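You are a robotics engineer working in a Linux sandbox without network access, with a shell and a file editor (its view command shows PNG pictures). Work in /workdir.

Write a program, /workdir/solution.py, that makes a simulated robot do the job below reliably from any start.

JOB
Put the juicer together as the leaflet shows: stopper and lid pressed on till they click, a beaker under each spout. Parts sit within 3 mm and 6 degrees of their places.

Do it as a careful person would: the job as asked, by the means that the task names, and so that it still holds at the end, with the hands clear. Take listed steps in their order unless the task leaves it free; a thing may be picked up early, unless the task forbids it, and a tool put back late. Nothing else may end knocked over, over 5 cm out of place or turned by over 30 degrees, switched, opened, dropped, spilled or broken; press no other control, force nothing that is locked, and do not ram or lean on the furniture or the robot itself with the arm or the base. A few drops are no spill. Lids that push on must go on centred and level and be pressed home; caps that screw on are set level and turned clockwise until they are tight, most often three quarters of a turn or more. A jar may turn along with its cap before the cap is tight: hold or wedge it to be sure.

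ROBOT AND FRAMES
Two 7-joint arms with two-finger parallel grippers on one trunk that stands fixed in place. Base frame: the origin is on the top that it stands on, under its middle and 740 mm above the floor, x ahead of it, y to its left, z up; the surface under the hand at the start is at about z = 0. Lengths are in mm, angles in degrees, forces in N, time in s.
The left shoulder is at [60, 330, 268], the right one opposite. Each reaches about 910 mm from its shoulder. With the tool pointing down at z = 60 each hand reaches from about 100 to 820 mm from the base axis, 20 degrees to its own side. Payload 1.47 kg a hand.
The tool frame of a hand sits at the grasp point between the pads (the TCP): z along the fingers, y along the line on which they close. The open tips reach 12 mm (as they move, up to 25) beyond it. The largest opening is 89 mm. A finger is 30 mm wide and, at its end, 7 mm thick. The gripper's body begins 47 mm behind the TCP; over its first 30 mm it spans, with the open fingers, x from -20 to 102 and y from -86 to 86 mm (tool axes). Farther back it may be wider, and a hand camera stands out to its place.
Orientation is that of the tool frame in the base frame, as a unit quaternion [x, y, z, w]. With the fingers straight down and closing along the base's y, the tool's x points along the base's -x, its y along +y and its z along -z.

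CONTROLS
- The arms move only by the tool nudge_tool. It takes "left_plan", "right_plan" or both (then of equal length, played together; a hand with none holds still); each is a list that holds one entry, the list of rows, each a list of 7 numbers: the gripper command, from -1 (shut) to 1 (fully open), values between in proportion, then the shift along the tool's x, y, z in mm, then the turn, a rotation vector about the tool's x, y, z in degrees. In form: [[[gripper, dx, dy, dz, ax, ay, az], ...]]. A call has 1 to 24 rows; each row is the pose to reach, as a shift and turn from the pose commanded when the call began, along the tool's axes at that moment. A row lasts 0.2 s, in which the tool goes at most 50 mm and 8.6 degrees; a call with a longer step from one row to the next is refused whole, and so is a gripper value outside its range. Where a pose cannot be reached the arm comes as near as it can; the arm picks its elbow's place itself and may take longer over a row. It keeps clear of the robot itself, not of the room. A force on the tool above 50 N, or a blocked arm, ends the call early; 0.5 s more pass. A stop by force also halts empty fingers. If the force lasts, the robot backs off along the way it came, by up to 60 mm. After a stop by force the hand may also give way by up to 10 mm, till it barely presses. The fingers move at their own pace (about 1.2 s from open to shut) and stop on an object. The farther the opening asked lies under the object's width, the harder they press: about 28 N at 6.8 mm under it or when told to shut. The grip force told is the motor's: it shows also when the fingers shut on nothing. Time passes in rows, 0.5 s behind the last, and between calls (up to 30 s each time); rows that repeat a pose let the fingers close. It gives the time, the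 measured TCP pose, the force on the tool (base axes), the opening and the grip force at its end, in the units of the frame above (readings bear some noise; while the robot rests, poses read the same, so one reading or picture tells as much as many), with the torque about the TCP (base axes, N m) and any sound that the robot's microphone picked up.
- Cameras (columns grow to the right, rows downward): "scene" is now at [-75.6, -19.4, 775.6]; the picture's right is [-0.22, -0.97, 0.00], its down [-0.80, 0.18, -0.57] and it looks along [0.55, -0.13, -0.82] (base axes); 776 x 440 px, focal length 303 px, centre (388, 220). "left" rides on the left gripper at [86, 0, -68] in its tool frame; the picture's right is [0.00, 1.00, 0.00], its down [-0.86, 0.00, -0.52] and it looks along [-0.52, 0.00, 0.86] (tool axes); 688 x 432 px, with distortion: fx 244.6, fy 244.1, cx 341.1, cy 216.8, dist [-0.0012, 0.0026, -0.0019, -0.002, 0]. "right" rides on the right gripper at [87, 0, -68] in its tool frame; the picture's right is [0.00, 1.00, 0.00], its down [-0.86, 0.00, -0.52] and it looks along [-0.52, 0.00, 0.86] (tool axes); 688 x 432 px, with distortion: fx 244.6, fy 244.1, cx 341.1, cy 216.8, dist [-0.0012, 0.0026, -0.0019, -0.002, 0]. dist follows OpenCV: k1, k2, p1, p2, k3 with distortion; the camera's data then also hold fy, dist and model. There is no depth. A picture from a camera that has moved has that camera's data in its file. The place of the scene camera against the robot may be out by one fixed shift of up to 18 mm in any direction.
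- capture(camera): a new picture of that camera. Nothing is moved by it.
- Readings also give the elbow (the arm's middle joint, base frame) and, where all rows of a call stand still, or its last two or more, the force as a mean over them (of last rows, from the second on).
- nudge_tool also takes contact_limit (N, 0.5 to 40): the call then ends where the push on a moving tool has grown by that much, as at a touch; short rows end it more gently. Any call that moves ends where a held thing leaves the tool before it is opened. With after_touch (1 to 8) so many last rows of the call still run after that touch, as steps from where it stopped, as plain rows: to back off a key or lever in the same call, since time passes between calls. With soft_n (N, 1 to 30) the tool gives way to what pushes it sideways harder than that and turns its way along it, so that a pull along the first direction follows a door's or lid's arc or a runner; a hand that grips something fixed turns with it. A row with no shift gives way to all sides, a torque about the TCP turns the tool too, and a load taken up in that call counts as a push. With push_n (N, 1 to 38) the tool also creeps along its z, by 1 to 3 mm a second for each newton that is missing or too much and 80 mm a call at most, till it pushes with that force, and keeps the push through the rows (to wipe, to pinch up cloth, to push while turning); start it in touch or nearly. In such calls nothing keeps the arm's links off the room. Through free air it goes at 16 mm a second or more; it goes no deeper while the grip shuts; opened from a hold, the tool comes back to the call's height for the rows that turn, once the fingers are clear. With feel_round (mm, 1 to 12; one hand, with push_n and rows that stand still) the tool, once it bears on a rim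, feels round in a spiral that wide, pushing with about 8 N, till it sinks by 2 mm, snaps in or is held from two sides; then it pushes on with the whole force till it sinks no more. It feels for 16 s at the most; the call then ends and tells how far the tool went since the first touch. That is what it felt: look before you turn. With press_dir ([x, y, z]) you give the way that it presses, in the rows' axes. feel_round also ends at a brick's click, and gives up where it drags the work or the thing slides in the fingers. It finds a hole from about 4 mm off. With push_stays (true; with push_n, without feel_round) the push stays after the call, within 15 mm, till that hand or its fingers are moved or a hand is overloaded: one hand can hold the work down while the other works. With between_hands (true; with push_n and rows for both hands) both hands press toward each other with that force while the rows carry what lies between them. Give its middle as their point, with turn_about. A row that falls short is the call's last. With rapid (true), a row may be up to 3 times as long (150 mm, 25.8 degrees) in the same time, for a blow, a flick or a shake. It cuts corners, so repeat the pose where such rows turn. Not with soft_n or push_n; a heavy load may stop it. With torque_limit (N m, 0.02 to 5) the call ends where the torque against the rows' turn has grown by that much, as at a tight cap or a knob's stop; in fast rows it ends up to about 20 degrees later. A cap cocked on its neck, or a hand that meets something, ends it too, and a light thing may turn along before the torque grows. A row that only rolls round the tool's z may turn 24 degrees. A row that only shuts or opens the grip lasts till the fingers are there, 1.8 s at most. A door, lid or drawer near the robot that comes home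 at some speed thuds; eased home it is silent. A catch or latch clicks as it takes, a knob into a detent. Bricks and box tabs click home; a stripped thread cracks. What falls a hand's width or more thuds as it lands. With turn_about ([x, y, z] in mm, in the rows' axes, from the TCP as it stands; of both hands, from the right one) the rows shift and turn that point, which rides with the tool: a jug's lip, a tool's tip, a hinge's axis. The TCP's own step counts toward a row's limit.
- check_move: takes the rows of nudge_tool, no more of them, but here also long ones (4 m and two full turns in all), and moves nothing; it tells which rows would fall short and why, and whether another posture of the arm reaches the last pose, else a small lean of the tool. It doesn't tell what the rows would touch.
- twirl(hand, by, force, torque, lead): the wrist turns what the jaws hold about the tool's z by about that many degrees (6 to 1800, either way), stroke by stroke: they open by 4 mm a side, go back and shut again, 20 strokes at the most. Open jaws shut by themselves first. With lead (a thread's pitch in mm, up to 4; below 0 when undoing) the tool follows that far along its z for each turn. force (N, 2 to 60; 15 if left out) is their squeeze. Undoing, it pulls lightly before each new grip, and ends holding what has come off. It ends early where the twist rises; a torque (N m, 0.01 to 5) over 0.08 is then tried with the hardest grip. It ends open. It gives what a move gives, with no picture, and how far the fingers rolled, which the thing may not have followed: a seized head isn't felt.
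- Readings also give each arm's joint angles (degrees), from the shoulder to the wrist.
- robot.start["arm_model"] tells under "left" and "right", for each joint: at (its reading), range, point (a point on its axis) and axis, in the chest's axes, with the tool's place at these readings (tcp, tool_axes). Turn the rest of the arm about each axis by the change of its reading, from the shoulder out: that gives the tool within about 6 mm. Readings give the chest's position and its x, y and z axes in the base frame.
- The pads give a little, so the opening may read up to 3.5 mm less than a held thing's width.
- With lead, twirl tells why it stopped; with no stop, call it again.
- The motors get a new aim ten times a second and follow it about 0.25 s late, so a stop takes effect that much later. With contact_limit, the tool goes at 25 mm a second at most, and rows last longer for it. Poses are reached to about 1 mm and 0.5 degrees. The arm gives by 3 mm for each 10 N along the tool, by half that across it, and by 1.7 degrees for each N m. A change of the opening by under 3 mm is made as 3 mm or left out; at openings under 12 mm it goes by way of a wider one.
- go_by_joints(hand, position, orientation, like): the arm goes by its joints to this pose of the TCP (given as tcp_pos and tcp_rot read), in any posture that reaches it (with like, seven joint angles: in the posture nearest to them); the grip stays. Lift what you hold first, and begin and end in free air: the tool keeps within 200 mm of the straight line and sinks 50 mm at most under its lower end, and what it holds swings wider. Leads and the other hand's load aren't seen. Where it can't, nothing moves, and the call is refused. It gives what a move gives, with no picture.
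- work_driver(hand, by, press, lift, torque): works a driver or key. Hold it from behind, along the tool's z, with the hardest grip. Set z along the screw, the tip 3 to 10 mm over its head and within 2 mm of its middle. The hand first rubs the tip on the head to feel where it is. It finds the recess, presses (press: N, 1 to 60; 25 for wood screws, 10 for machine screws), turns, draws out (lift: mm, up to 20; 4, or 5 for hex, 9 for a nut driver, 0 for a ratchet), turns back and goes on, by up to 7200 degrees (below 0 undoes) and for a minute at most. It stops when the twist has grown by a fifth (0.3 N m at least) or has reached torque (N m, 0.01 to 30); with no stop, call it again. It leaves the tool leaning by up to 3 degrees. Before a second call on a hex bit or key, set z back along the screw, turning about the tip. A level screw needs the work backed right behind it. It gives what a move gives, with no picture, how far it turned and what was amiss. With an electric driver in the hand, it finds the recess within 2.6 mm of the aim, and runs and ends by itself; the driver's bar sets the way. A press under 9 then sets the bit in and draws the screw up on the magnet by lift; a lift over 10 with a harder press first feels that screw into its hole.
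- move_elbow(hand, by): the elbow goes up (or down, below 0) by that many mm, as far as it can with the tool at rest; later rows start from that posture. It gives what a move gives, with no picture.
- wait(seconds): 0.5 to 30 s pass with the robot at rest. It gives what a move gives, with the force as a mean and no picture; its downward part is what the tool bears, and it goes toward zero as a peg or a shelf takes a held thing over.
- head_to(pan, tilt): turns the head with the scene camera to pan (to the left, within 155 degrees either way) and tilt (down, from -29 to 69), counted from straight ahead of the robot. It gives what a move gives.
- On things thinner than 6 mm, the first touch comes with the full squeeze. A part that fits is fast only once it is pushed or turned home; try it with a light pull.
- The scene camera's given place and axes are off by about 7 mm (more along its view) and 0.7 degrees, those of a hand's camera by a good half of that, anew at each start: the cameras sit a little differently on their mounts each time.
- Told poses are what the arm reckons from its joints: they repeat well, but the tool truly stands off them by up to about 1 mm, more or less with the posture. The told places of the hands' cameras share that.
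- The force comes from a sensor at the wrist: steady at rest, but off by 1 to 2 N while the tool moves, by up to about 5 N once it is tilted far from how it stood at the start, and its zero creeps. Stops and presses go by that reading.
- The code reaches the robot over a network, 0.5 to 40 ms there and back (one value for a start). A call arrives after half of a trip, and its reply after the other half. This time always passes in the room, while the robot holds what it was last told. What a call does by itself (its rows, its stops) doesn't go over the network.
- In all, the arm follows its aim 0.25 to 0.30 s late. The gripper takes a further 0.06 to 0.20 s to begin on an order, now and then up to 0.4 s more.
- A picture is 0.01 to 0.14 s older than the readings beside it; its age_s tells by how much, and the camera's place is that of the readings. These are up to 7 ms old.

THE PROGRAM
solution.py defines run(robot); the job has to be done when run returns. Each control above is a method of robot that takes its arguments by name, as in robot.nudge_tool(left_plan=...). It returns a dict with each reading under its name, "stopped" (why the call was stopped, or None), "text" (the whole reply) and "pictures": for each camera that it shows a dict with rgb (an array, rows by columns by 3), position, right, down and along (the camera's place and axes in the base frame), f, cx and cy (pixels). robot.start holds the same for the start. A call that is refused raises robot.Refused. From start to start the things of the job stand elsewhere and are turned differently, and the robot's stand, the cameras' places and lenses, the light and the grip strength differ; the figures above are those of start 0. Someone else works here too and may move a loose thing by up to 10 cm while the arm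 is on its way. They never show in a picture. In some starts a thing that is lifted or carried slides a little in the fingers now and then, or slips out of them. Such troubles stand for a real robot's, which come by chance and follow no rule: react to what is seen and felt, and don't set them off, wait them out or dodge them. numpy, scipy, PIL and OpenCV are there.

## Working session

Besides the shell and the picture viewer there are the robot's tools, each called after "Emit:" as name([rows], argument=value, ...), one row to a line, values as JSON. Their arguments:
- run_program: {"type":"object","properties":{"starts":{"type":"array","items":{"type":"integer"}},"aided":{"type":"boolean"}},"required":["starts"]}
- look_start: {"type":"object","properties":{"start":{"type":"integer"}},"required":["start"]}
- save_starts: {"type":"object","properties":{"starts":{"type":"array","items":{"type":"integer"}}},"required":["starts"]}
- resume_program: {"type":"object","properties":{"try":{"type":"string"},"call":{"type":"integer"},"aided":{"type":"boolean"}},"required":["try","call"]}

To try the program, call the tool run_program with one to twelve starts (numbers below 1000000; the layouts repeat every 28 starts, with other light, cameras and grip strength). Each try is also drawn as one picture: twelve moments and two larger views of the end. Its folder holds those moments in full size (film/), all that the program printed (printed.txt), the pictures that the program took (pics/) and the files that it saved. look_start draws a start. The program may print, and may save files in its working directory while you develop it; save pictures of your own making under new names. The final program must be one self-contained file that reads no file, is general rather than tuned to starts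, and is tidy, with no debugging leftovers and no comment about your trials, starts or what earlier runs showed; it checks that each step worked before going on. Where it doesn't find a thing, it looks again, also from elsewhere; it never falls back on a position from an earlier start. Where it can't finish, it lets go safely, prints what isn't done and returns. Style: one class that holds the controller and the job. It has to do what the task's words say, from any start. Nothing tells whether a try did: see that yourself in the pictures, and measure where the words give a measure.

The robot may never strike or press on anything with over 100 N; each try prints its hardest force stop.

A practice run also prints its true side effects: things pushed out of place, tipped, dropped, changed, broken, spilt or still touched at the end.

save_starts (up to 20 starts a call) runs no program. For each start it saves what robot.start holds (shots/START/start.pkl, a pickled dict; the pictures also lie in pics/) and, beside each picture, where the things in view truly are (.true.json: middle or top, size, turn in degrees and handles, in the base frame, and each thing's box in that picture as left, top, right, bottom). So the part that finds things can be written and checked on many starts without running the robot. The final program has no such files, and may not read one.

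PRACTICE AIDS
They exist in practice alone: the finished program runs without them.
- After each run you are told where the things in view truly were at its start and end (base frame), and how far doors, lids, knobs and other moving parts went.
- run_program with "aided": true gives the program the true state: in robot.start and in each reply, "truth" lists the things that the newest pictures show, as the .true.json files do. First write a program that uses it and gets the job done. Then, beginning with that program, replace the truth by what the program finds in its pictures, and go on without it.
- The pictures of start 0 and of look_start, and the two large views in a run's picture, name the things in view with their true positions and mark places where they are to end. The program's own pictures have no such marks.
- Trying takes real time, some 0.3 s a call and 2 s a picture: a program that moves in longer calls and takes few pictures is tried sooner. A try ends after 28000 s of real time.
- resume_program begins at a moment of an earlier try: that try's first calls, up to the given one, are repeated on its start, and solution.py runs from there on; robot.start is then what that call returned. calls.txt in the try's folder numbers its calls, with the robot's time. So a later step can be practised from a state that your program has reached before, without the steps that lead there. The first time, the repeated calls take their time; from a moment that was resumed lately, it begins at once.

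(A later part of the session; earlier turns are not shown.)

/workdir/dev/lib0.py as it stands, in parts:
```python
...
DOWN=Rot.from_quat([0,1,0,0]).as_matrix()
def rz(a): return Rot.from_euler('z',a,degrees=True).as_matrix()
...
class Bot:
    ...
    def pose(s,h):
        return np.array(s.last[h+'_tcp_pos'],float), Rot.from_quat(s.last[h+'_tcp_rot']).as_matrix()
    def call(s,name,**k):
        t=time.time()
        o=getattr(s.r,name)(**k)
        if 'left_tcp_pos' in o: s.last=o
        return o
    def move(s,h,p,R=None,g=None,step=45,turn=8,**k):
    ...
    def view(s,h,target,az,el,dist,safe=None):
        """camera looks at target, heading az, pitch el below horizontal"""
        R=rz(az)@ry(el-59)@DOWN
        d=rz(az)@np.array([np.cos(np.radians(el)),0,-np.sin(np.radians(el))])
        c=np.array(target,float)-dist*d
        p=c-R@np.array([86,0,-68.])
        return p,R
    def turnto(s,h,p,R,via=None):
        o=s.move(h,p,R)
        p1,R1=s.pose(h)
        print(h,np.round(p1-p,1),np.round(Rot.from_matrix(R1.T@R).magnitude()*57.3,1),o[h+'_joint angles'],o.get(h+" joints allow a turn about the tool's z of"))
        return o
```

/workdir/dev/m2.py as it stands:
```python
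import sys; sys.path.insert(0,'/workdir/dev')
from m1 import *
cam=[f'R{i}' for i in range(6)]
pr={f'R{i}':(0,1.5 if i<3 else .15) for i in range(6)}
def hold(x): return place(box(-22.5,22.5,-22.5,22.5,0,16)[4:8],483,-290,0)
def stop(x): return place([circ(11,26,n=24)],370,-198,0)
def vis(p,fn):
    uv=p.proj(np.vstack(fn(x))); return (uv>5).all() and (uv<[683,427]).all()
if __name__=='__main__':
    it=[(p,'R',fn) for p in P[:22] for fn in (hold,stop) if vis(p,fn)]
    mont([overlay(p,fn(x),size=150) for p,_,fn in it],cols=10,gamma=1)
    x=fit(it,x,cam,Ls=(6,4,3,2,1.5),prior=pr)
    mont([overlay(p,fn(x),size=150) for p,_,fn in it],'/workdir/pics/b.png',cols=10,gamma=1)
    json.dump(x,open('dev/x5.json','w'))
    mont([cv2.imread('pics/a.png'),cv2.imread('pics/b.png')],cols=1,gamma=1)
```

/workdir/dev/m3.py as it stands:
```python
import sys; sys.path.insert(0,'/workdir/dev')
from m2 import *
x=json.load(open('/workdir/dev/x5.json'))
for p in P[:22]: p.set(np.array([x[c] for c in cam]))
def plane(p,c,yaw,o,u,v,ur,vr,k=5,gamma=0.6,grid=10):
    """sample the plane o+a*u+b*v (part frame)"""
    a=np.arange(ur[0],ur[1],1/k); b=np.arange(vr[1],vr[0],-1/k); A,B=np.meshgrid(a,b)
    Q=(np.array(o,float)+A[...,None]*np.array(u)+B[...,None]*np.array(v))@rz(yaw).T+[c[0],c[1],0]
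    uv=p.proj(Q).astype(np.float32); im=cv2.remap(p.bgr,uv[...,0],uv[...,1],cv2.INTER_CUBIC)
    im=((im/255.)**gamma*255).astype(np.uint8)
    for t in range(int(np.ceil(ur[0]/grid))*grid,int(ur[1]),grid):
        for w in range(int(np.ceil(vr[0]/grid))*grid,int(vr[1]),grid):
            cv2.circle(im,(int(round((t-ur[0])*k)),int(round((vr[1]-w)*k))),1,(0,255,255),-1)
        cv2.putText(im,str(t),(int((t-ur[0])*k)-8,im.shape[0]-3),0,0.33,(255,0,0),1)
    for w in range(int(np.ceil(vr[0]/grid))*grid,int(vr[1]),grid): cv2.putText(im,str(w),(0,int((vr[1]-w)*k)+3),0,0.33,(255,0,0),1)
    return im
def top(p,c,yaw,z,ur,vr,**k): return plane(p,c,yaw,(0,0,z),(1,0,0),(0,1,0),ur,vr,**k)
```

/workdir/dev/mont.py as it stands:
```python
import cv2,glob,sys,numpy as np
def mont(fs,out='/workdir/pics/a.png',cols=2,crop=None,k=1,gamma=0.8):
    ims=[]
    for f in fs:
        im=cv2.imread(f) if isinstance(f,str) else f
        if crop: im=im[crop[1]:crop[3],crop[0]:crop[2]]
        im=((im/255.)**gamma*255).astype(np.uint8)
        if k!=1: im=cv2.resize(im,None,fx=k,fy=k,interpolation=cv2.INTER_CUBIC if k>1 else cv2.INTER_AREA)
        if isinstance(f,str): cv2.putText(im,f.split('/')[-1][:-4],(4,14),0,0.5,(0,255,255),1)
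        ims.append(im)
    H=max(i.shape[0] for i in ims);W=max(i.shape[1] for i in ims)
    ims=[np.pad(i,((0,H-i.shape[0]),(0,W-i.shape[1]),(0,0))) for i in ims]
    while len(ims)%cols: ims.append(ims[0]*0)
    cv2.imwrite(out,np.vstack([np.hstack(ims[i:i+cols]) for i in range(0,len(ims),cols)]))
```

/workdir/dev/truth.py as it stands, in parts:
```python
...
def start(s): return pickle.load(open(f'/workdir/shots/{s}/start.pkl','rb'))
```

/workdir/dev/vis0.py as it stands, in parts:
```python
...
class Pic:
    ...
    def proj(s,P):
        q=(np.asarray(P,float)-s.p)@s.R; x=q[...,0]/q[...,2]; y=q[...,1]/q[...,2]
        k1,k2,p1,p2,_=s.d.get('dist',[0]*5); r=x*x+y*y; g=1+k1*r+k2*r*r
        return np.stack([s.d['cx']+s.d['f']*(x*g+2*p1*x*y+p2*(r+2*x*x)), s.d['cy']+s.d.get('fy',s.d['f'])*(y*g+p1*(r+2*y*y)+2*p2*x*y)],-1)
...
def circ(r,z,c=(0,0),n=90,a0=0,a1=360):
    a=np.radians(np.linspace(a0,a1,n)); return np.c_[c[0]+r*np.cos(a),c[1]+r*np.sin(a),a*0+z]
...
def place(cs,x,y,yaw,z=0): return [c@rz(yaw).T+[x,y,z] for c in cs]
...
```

View /workdir/pics/a.png

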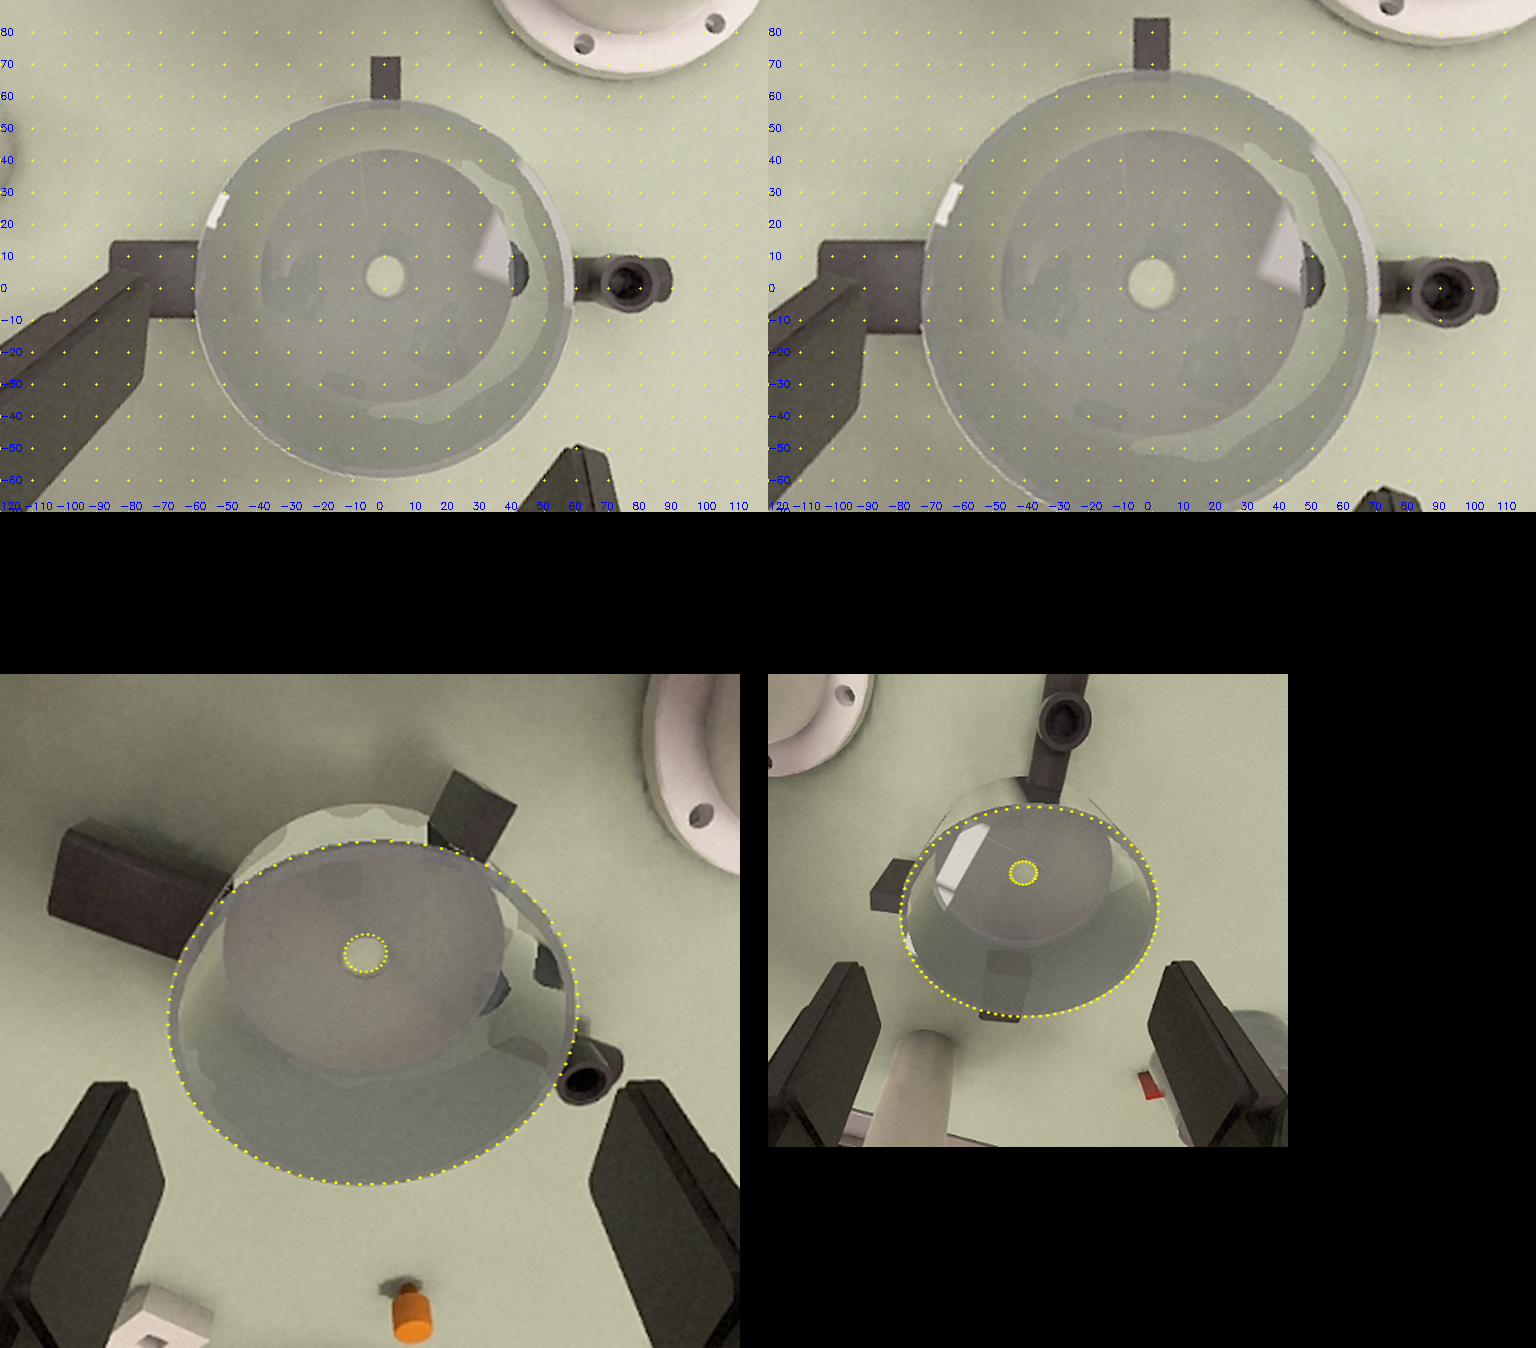

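View /workdir/pics/b.png

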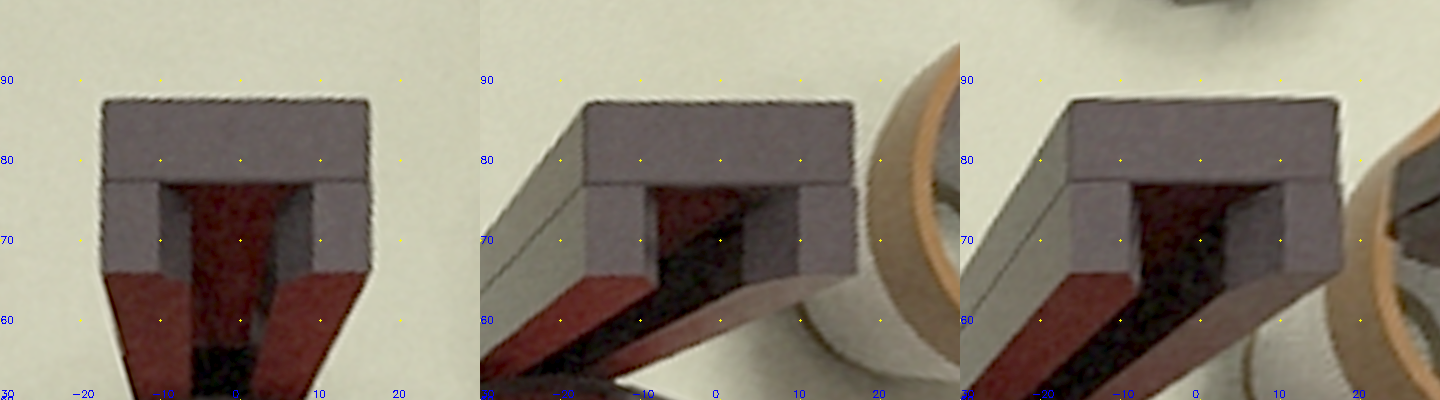

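```bash
cd /workdir; cat > dev/kin0.py <<'E'
import numpy as np
from scipy.spatial.transform import Rotation as Rot
class Arm:
    def __init__(s,start,h):
        m=start['arm_model'][h]; c=np.array(start['chest position'])
        s.at=np.array(m['at']); s.lim=np.array(m['range']); s.pt=np.array(m['point'])+c
        s.ax=np.array(m['axis']); s.ax/=np.linalg.norm(s.ax,axis=1)[:,None]
        s.tcp=np.array(m['tcp'])+c; s.tool=Rot.from_matrix(np.array(m['tool_axes']).T).as_matrix(); s.sg=np.sign(s.ax[0,2])
    def fk(s,q):
        q=np.atleast_2d(q); n=len(q); R=np.tile(np.eye(3),(n,1,1)); t=np.zeros((n,3)); pts=[];axs=[]
        for j in range(7):
            pts.append(R@s.pt[j]+t); axs.append(R@s.ax[j])
            R=R@Rot.from_rotvec(np.radians(q[:,j]-s.at[j])[:,None]*s.ax[j]).as_matrix()
            t=pts[-1]-R@s.pt[j]
        return R@s.tcp+t,R@s.tool,np.stack(pts,1),np.stack(axs,1)
    def ik(s,p,R,q3=0):
        p=np.atleast_2d(p).astype(float); R=R.reshape(-1,3,3); n=len(p)
        w=p-247*R[:,:,2]-s.pt[0]; az=np.degrees(np.arctan2(w[:,1],w[:,0]))
        hd=np.degrees(np.arctan2(R[:,1,1],R[:,0,1]))-90
        q=np.tile([0,0,q3,100,0,80,0.],(n,1)); q[:,0]=s.sg*az-q3; q[:,6]=(s.sg*(az-hd))%360-180
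        fr=[0,1,3,4,5,6]
        for _ in range(25):
            a,B,pts,axs=s.fk(q)
            e=np.c_[p-a,200*Rot.from_matrix(R@B.transpose(0,2,1)).as_rotvec()]
            J=np.concatenate([np.cross(axs,a[:,None]-pts),200*axs],2)[:,fr]
            d=np.degrees(np.linalg.solve(J@J.transpose(0,2,1)+100*np.eye(6),J@e[...,None])[...,0])
            q[:,fr]+=d/np.maximum(1,np.abs(d).max(1)/25)[:,None]
        q[:,6]=(q[:,6]+180)%360-180
        return q,np.linalg.norm(e,axis=1)
E
cat >> dev/lib0.py <<'E'
    def jgo(s,h,p,R,q3=0):
        from kin0 import Arm
        q,e=Arm(s.r.start,h).ik(p,R,q3)
        t=s.last['clock']
        try:
            o=s.call('go_by_joints',hand=h,position=[float(v) for v in p],orientation=[float(v) for v in Rot.from_matrix(R).as_quat()],like=[float(v) for v in q[0]])
        except s.r.Refused as x:
            print('REFUSED',h,p,q.round(),e.round(),x); return
        p1,R1=s.pose(h)
        print('jgo',h,q[0].round(),e.round(1),o[h+'_joint angles'],np.round(p1-p,1),np.round(Rot.from_matrix(R1.T@R).magnitude()*57.3,1),'dt',round(o['clock']-t,1),o['stopped'])
        return o
E
cat > solution.py <<'E'
import sys; sys.path.insert(0,'/workdir/dev')
exec(open('/workdir/dev/lib0.py').read())
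def run(robot):
    b=Bot(robot)
    t=time.time()
    o=b.jgo('left',[60,730,400],rz(0)@DOWN); print(o['text'],time.time()-t)
    b.jgo('right',[400,-330,380],rz(90)@DOWN)
    robot.capture(camera='scene')
    b.turnto('right',[400,-330,150],rz(90)@DOWN)
    b.turnto('right',[400,-330,380],rz(90)@DOWN)
    b.turnto('right',[300,-30,380],rz(150)@DOWN)
    robot.capture(camera='right')
    o=robot.check_move(right_plan=[[[1,0,0,100,0,0,0],[1,-250,0,100,0,0,0],[1,-250,0,300,0,0,0]]]); print(o)
    o=robot.check_move(right_plan=[[[1,0,0,100,0,0,0]]]); print(o)
    def shots(h,name,t,vs,up=True):
        for az,el,d in vs:
            p,R=b.view(h,t,az,el,d)
            if b.jgo(h,[p[0],p[1],max(p[2],330)],R):
                b.turnto(h,p,R); robot.capture(camera=h); print(name,az,el,d)
                b.move(h,[p[0],p[1],max(p[2],330)],R)
    shots('right','post',[0,0,300],[(170,25,330)])
    shots('right','bowl',[234,-372,40],[(200,25,200),(-110,35,200),(150,40,190)])
    shots('right','lid',[490,-450,55],[(60,25,210),(-60,25,210)])
    shots('right','stopper',[370,-198,13],[(90,30,150)])
    b.jgo('right',[400,-200,350],rz(90)@DOWN)
    p,R=b.view('left',[400,-200,400],-90,20,330); b.jgo('left',p,R); robot.capture(camera='left'); robot.capture(camera='right')
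    b.move('right',[400,-200,350],rz(180)@DOWN); robot.capture(camera='left')
    for g in (0.3,-0.5,-1):
        o=b.call('nudge_tool',right_plan=[[[g,0,0,0,0,0,0]]]); print(g,o['right_finger_gap'],o['right_finger_force'],o['clock']); robot.capture(camera='left'); robot.capture(camera='right')
    b.jgo('right',[60,-730,400],rz(0)@DOWN)
    shots('left','auger',[265,278,50],[(110,25,190)])
    shots('left','strainer',[456,32,45],[(20,22,190)])
    shots('left','pusher',[419,176,45],[(20,22,190)])
    shots('left','cage',[278,41,35],[(150,25,190)])
E
```

```text
(no output)
```

Emit:
run_program(starts=[0])

```text
start 0: the program ran to its end; ended at 95 s after 69 calls; force stops 0; side effects: none; picture: runs/006_start0/film.png
truly, at the start (base frame, mm): juicer base middle [522.0, -141.0, 99.0], turned 73.0 degrees; juicer bowl middle [226.0, -372.0, 31.0], turned 111.0 degrees; wiper cage middle [278.0, 41.0, 36.0], turned 115.0 degrees; strainer middle [456.0, 32.0, 43.0], turned -160.0 degrees; auger middle [265.0, 278.0, 49.0], turned -114.0 degrees; pusher middle [419.0, 176.0, 39.0], turned -171.0 degrees; beaker middle [415.0, 293.0, 50.0], turned -172.0 degrees; beaker middle [246.0, -569.0, 50.0], turned 116.0 degrees; spout stopper middle [370.0, -198.0, 13.0], turned 141.0 degrees; juicer lid middle [487.0, -452.0, 58.0], turned 139.0 degrees; empty carrot pouch middle [293.0, 370.0, 60.0], turned 0.0 degrees; empty kale pouch middle [428.0, 370.0, 60.0], turned 0.0 degrees; stopper holder middle [483.0, -290.0, 8.0], turned -90.0 degrees; leaflet middle [642.0, 200.0, 133.0], turned -90.0 degrees; empty kale pouch middle [293.0, 455.0, 60.0], turned 0.0 degrees; empty carrot pouch middle [428.0, 455.0, 60.0], turned 0.0 degrees
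truly, at the end (base frame, mm): juicer base middle [522.0, -141.0, 99.0], turned 73.0 degrees; juicer bowl middle [226.0, -372.0, 31.0], turned 111.0 degrees; wiper cage middle [278.0, 41.0, 36.0], turned 115.0 degrees; strainer middle [456.0, 32.0, 43.0], turned -160.0 degrees; auger middle [265.0, 278.0, 49.0], turned -114.0 degrees; pusher middle [419.0, 176.0, 39.0], turned -171.0 degrees; beaker middle [415.0, 293.0, 50.0], turned -172.0 degrees; beaker middle [246.0, -569.0, 50.0], turned 116.0 degrees; spout stopper middle [370.0, -198.0, 13.0], turned 141.0 degrees; juicer lid middle [487.0, -452.0, 58.0], turned 139.0 degrees; small croquette middle [143.0, -792.0, 17.0], turned -90.0 degrees; chicken bite middle [143.0, -861.0, 20.0], turned -90.0 degrees; small croquette middle [223.0, -792.0, 17.0], turned -90.0 degrees; leaflet middle [642.0, 200.0, 133.0], turned -90.0 degrees; chicken bite middle [223.0, -861.0, 20.0], turned -90.0 degrees; steel food tray middle [183.0, -860.0, 6.0], turned -90.0 degrees
17. 105. -46.] [0.] [25.8, -44.2, 0.5, 136.8, -16.9, 104.6, -46.0] [-0.3 -0.2 -0.3] 0.4 dt 1.4 None
right [0.1 0.4 0.6] 0.4 [24.8, -36.6, -1.8, 165.7, -19.4, 69.4, -36.5] [280.0, -200.0]
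bowl -110 35 200
jgo right [-20. -34.   0. 129.   3. 104.  10.] [0.] [-20.0, -34.3, -0.3, 129.2, 3.1, 103.8, 10.2] [ 0.  -0.1 -0.1] 0.1 dt 1.8 None
right [-0.4  0.1 -0.3] 0.4 [-19.3, -25.5, -0.5, 157.5, 3.3, 67.1, 8.4] [230.0, -250.0]
bowl 150 40 190
jgo right [-44.  -6.   0. 112.  33.  85.  70.] [0.] [-40.8, -6.0, -2.6, 111.4, 32.9, 84.7, 70.9] [0.6 0.2 0.3] 0.4 dt 1.9 None
right [ 0.3 -1.   0. ] 0.4 [-38.6, 5.9, -2.3, 129.4, 40.1, 59.0, 53.2] [120.0, -230.0]
lid 60 25 210
jgo right [  9. -29.   0. 135. -35.  65. -98.] [0.] [9.1, -28.9, 0.0, 135.1, -35.2, 65.2, -98.1] [ 0.2 -0.1  0.3] 0.3 dt 4.0 None
right [ 0.7  0.6 -0.1] 0.3 [2.9, -12.2, 0.8, 152.2, -55.8, 37.4, -71.4] [250.0, -100.0]
lid -60 25 210
jgo right [ -1. -33.   0. 135.  29.  80.  84.] [0.] [-0.8, -33.4, 0.3, 134.8, 29.5, 80.0, 83.9] [0.4 0.1 0. ] 0.4 dt 4.3 None
right [-1.7  0.9 -0.2] 0.3 [5.2, -7.9, 1.8, 157.9, 51.1, 38.6, 53.6] [120.0, -230.0]
stopper 90 30 150
jgo right [ 21. -22.   0. 119.   0.  83. 111.] [0.] [20.5, -21.8, 0.2, 118.5, 0.2, 83.4, 111.0] [ 0.6 -0.1 -0.6] 0.2 dt 1.4 None
jgo left [ 28. -14.   0.  97.  34.  78. 117.] [0.] [26.4, -14.1, 1.8, 97.0, 34.8, 78.8, 117.0] [-1.1 -0.9 -0.7] 0.4 dt 3.0 None
0.3 58.0 0.0 64.9
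-0.5 22.0 0.2 66.4
-1 0.0 22.7 67.6
jgo right [-90. -14.   0. 103.  -0.  91.  90.] [0.] [-87.1, -13.4, -2.5, 102.6, -0.5, 90.9, 90.6] [-0.3 -0.2  0.2] 0.3 dt 3.4 None
jgo left [ 42. -20.   0. 121. -16. 109. -29.] [0.] [42.9, -20.4, -0.3, 121.4, -16.0, 109.1, -28.8] [-0.1  0.1 -0.2] 0.2 dt 3.6 None
left [-1.   0.2  0.4] 0.3 [41.1, -8.0, -0.6, 145.3, -16.7, 74.1, -20.4] [150.0, -200.0]
auger 110 25 190
jgo left [ 60. -11.   0. 120. -39.  69. -86.] [0.] [57.6, -11.1, 2.2, 119.7, -38.8, 69.0, -86.7] [-0.2  0.2 -0.5] 0.1 dt 1.9 None
left [ 0.3  0.2 -0.1] 0.1 [53.8, 6.6, 2.4, 134.8, -56.8, 44.5, -59.6] [110.0, -230.0]
strainer 20 22 190
jgo left [ 52. -40.   0. 144. -38.  68. -96.] [0.] [51.4, -40.2, 0.3, 143.6, -37.7, 68.2, -96.4] [ 0.4 -0.1 -0.2] 0.2 dt 2.1 None
left [-0.9  1.  -0. ] 0.2 [40.8, -18.6, 3.1, 162.4, -63.5, 35.9, -63.2] [110.0, -300.0]
pusher 20 22 190
jgo left [ 44.  18.   0.  77.   9. 117.  16.] [0.] [43.9, 18.0, 0.4, 77.3, 8.7, 117.7, 16.1] [0.5 0.7 0.8] 0.2 dt 2.9 None
left [-0.6 -1.7  0.2] 0.3 [43.5, 25.7, 1.7, 103.4, 8.0, 83.9, 12.1] [240.0, -170.0]
cage 150 25 190
```

```bash
cd /workdir; head -36 runs/006_start0/printed.txt | tail -20|cut -c1-900; python - <<'E'
import sys; sys.path.insert(0,'dev')
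from mont import *
fs=sorted(glob.glob('runs/006_start0/pics/*.png'))[3:]
print([f[-13:] for f in fs])
ims=[cv2.imread(f)[::-1,::-1].copy() if 'scene' not in f else cv2.imread(f) for f in fs]
mont([ims[i] for i in (0,1,2,9,11,12,14,16,17)],'pics/a.png',3,k=.72)
E
```

```text
right_joint angles: [53.6, -17.3, -15.1, 119.1, -4.6, 77.6, -140.0]
right_elbow: [48.0, -368.9, 563.0]
chest position: [-0.1, 0.0, 268.0]
chest axes: [[1.0, 0.0, 0.0], [0.0, 1.0, 0.0], [0.0, 0.0, 1.0]]
head pan, tilt: [-12.9, 55.3] 5.665737628936768
jgo right [  0. -26.   0. 117.  -0.  89.  90.] [0.] [-1.4, -25.7, 1.2, 116.5, 0.3, 89.1, 89.8] [0.  0.3 0.1] 0.3 dt 5.2 None
right [-0.9  1.  -0.5] 0.4 [-0.4, -19.0, 0.4, 149.8, 0.5, 49.4, 89.8] [90.0, -310.0]
right [-0.6 -0.4  0.1] 0.6 [0.3, -26.1, -0.4, 117.0, 0.1, 88.7, 89.5] [160.0, -340.0]
right [ 2.3  0.  -0.6] 0.3 [21.8, -18.9, 23.5, 109.3, 7.5, 88.2, 74.2] [160.0, -260.0]
{'stopped': None, 'text': 'every row is in reach', 'every row is in reach': '', 'pictures': {}}
{'stopped': None, 'text': 'every row is in reach', 'every row is in reach': '', 'pictures': {}}
jgo right [ 44. -16.   0. 104.  29. 111.  60.] [0.] [45.0, -16.3, -0.9, 103.9, 28.9, 111.2, 60.4] [ 0.8 -0.4 -0.9] 0.2 dt 1.5 None
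right [-0.2 -0.1  0.3] 0.1 [45.0, -16.3, -0.8, 103.8, 29.0, 111.3, 60.6] [120.0, -240.0]
post 170 25 330
jgo right [  5. -18.   0. 119.  -9. 112. -16.] [0.] [5.4, -18.4, -0.2, 119.0, -8.8, 112.2, -15.9] [ 0.1 -0.4 -0.1] 0.2 dt 2.3 None
right [-0.6 -0.3  0.2] 0.3 [5.0, -5.8, -0.8, 143.8, -9.3, 75.5, -10.8] [180.0, -160.0]
bowl 200 25 200
jgo right [ 26. -44.   0. 137. -17. 105. -46.] [0.] [25.8, -44.2, 0.5, 136.8, -16.9, 104.6, -46.0] [-0.3 -0.2 -0.3] 0.4 dt 1.4 None
right [0.1 0.4 0.6] 0.4 [24.8, -36.6, -1.8, 165.7, -19.4, 69.4, -36.5] [280.0, -200.0]
bowl -110 35 200
['005_scene.png', '010_right.png', '015_right.png', '020_right.png', '025_right.png', '030_right.png', '035_right.png', '040_right.png', '045_right.png', '/050_left.png', '051_right.png', '/054_left.png', '/056_left.png', '057_right.png', '/059_left.png', '060_right.png', '/062_left.png', '063_right.png', '/069_left.png', '/074_left.png', '/079_left.png', '/084_left.png']
```

View /workdir/pics/a.png

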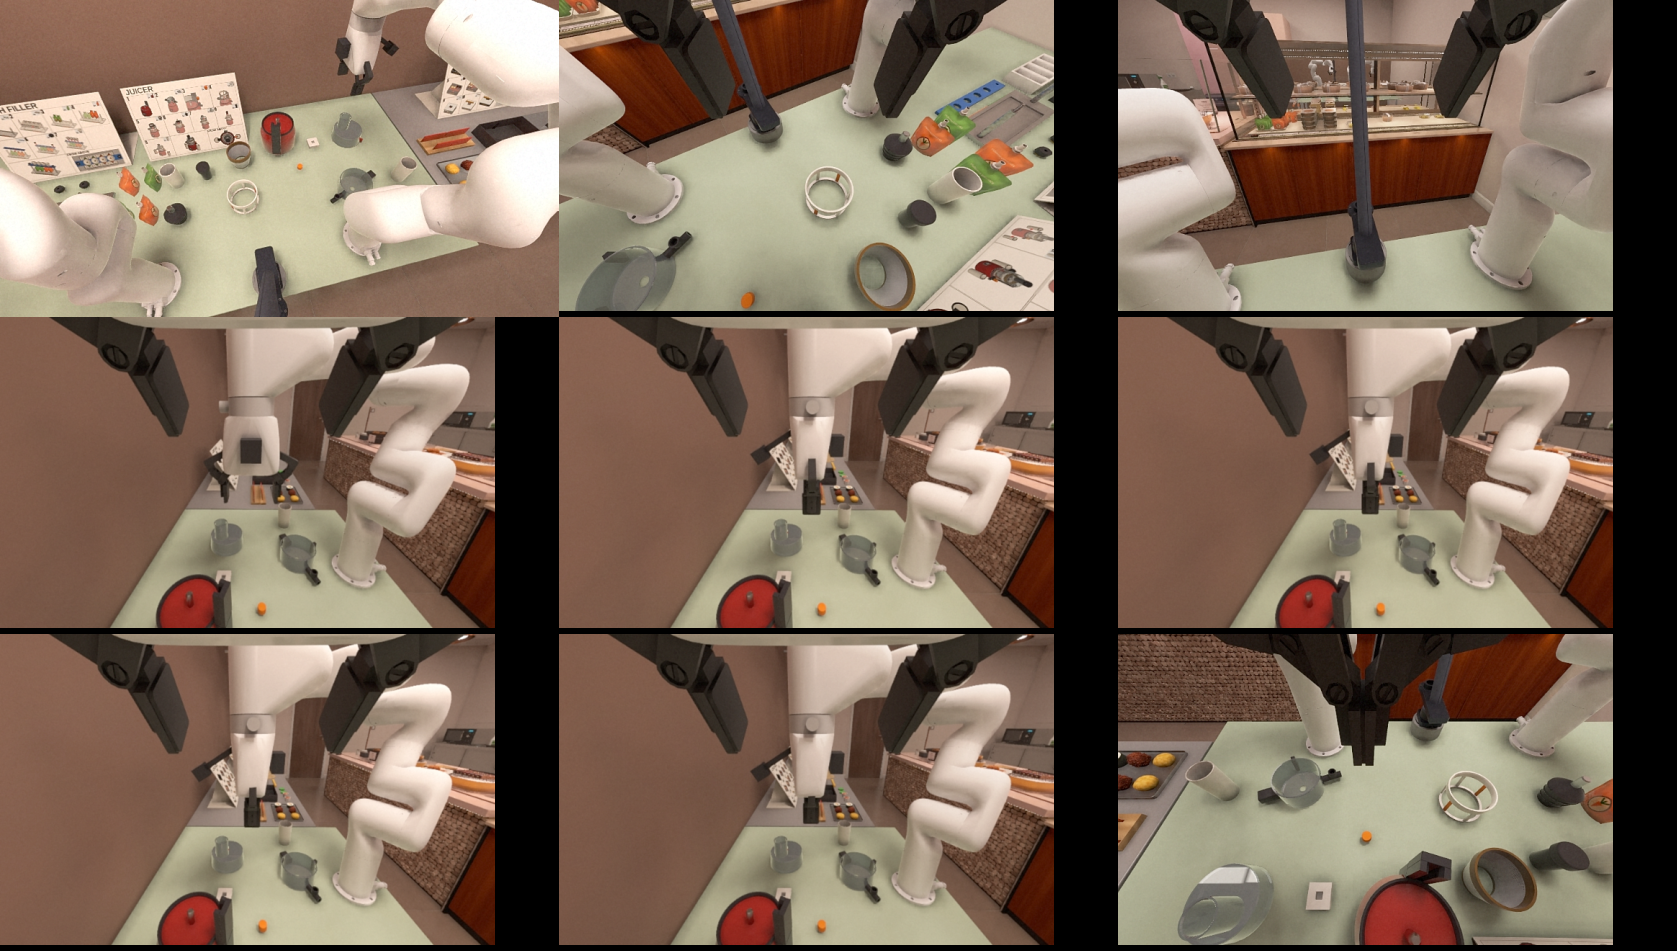

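```bash
cd /workdir; cat > dev/m4.py <<'E'
import sys; sys.path.insert(0,'/workdir/dev')
from m3 import *
Q={f[-13:].strip('/')[:3]:Pic(f) for f in sorted(glob.glob('/workdir/runs/006_start0/pics/*.png'))[3:]}
for k,p in Q.items():
    if 'right' in p.f: p.set(np.array([x[c] for c in cam]))
camL=[f'L{i}' for i in range(6)]
if 'L0' in x:
    for p in list(Q.values())+P:
        if 'left' in p.f: p.set(np.array([x[c] for c in camL]))
E
python - <<'E'
import sys; sys.path.insert(0,'/workdir/dev')
from m4 import *
# left camera: calibrate on cage + strainer + pusher + stopper
L=[p for p in P[22:]]+[Q[k] for k in ('069','074','079','084')]
prL={f'L{i}':(0,1.5 if i<3 else .15) for i in range(6)}
x.update(ci=49,si=43)
def cage(x): return place([circ(53.5,71),circ(x['ci'],71)],278,41,0)
def stra(x): return place([circ(47.5,85),circ(x['si'],85)],456,32,0)
def push(x): return place([circ(25,78,n=40)],419,176,0)
it=[(p,'L',fn) for p in L for fn in (cage,stra,push,stop,hold) if vis(p,fn)]
x=fit(it,x,camL,Ls=(8,6,4,3,2),prior=prL)
x=fit(it,x,camL+['ci','si'],Ls=(2,1.5),prior=prL)
json.dump(x,open('dev/x5.json','w'))
c=np.array([x[k] for k in camL])
for p in Q.values():
    if 'left' in p.f: p.set(c)
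a=plane(Q['050'],(400,-200),0,(0,0,350),(1,0,0),(0,0,1),(-110,110),(-40,260),k=2.6)
b=plane(Q['054'],(400,-200),0,(0,0,350),(1,0,0),(0,0,1),(-110,130),(-40,260),k=2.6)
mont([a,b],cols=2,gamma=1)
w=(x['wx'],x['wy'])
a=plane(Q['020'],w,111,(0,0,0),(1,0,0),(0,0,1),(-120,120),(-10,90),k=3.2)
b=plane(Q['030'],w,111,(0,0,0),(1,0,0),(0,0,1),(-120,120),(-10,90),k=3.2)
c=plane(Q['025'],w,111,(0,0,0),(0,1,0),(0,0,1),(-120,120),(-10,90),k=3.2)
d=plane(Q['045'],(370,-198),0,(0,0,0),(1,0,0),(0,0,1),(-20,20),(-5,35),k=8)
mont([a,b,c,d],'pics/b.png',cols=2,gamma=1)
E
```

```text
Traceback (most recent call last):
  File "<stdin>", line 10, in <module>
  File "/workdir/dev/m2.py", line 8, in vis
    uv=p.proj(np.vstack(fn(x))); return (uv>5).all() and (uv<[683,427]).all()
                        ~~^^^
  File "<stdin>", line 7, in cage
KeyError: 'ci'
```

View /workdir/pics/a.png

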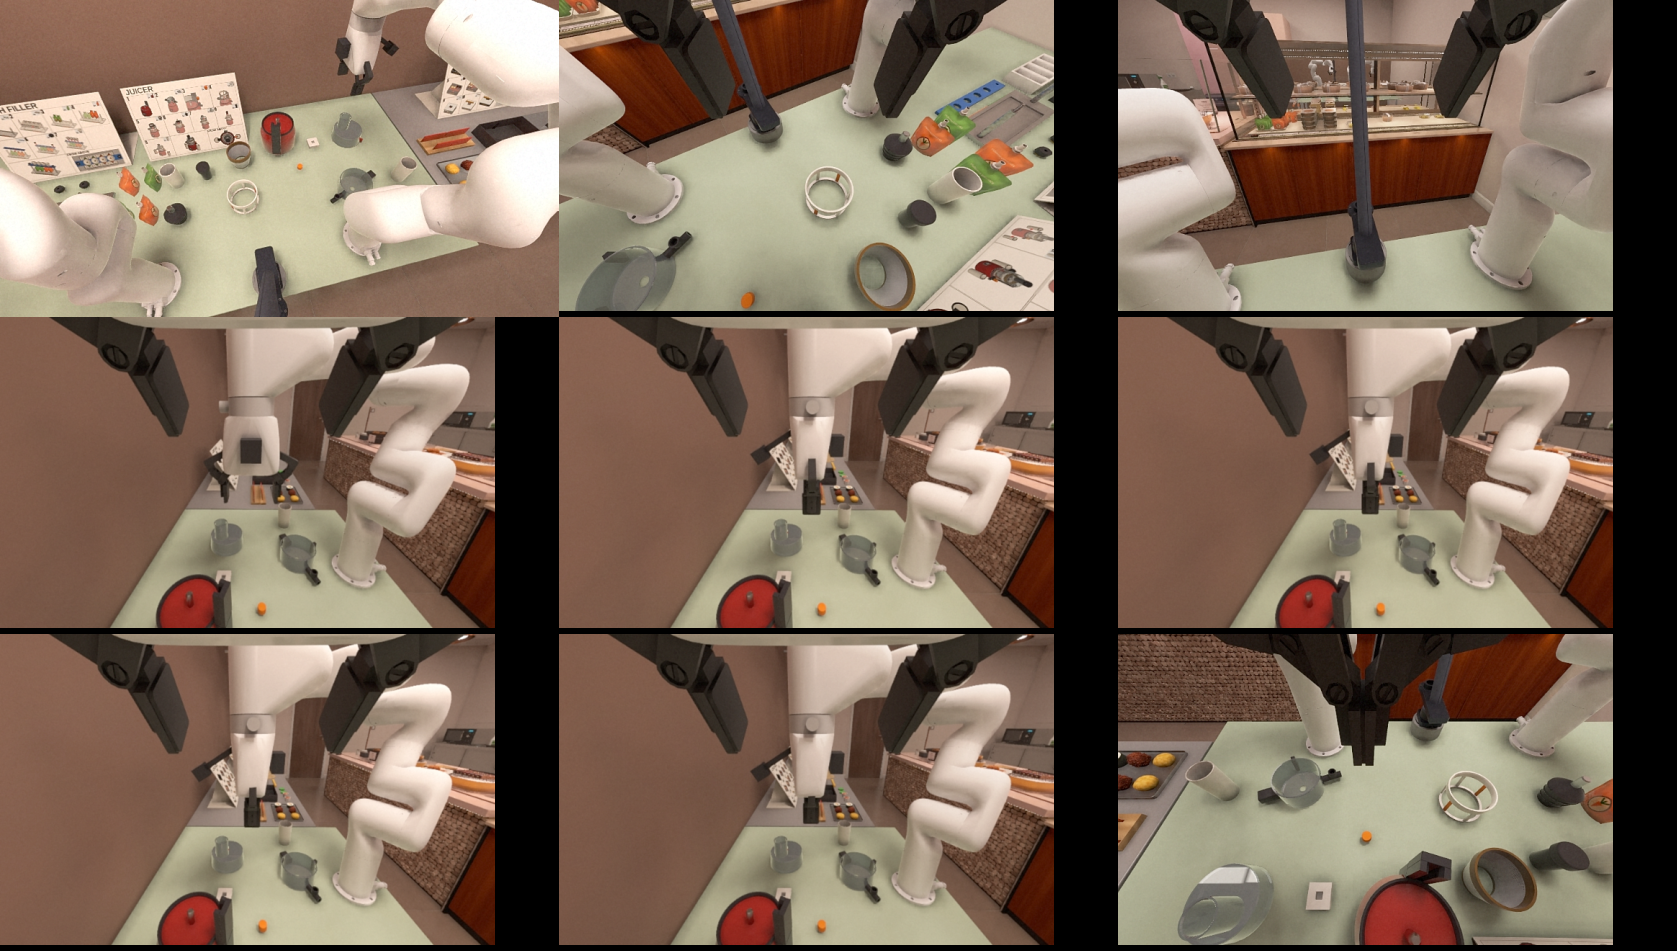

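View /workdir/pics/b.png

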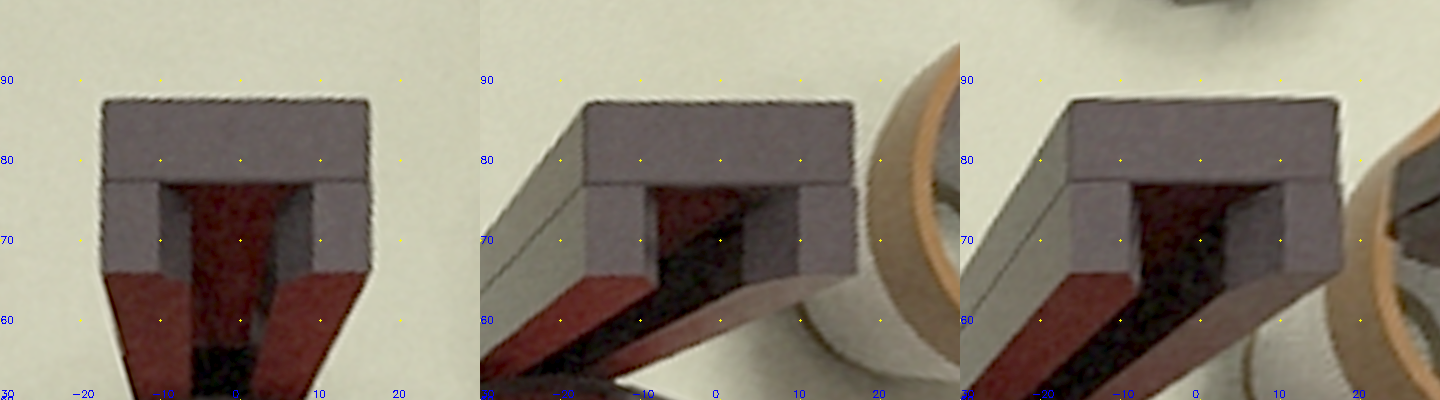

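```bash
cd /workdir; python - <<'E'
import sys; sys.path.insert(0,'/workdir/dev')
from m4 import *
L=[p for p in P[22:]]+[Q[k] for k in ('069','074','079','084')]
prL={f'L{i}':(0,1.5 if i<3 else .15) for i in range(6)}
x.update(ci=49,si=43)
def vis(p,fn):
    X=np.vstack(fn(x)); uv=p.proj(X); return (uv>5).all() and (uv<[683,427]).all() and ((X-p.p)@p.R[:,2]>50).all()
def cage(x): return place([circ(53.5,71),circ(x['ci'],71)],278,41,0)
def stra(x): return place([circ(47.5,85),circ(x['si'],85)],456,32,0)
def push(x): return place([circ(25,78,n=40)],419,176,0)
it=[(p,'L',fn) for p in L for fn in (cage,stra,push,stop,hold) if vis(p,fn)]
x=fit(it,x,camL,Ls=(8,6,4,3,2),prior=prL)
x=fit(it,x,camL+['ci','si'],Ls=(2,1.5),prior=prL)
json.dump(x,open('dev/x5.json','w'))
c=np.array([x[k] for k in camL])
for p in Q.values():
    if 'left' in p.f: p.set(c)
a=plane(Q['050'],(400,-200),0,(0,0,350),(1,0,0),(0,0,1),(-110,110),(-40,260),k=2.6)
b=plane(Q['054'],(400,-200),0,(0,0,350),(1,0,0),(0,0,1),(-110,130),(-40,260),k=2.6)
mont([a,b],cols=2,gamma=1)
w=(x['wx'],x['wy'])
a=plane(Q['020'],w,111,(0,0,0),(1,0,0),(0,0,1),(-120,120),(-10,90),k=3.2)
b=plane(Q['030'],w,111,(0,0,0),(1,0,0),(0,0,1),(-120,120),(-10,90),k=3.2)
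c=plane(Q['025'],w,111,(0,0,0),(0,1,0),(0,0,1),(-120,120),(-10,90),k=3.2)
d=plane(Q['045'],(370,-198),0,(0,0,0),(1,0,0),(0,0,1),(-20,20),(-5,35),k=8)
mont([a,b,c,d],'pics/b.png',cols=2,gamma=1)
E
```

```text
{'L0': 2.27, 'L1': 0.48, 'L2': -2.46, 'L3': 0.05, 'L4': 0.01, 'L5': -0.11} med 0.63 2877
{'L0': 2.45, 'L1': 0.49, 'L2': -3.02, 'L3': 0.07, 'L4': 0.0, 'L5': -0.06, 'ci': 50.3, 'si': 43.63} med 0.44 2726
```

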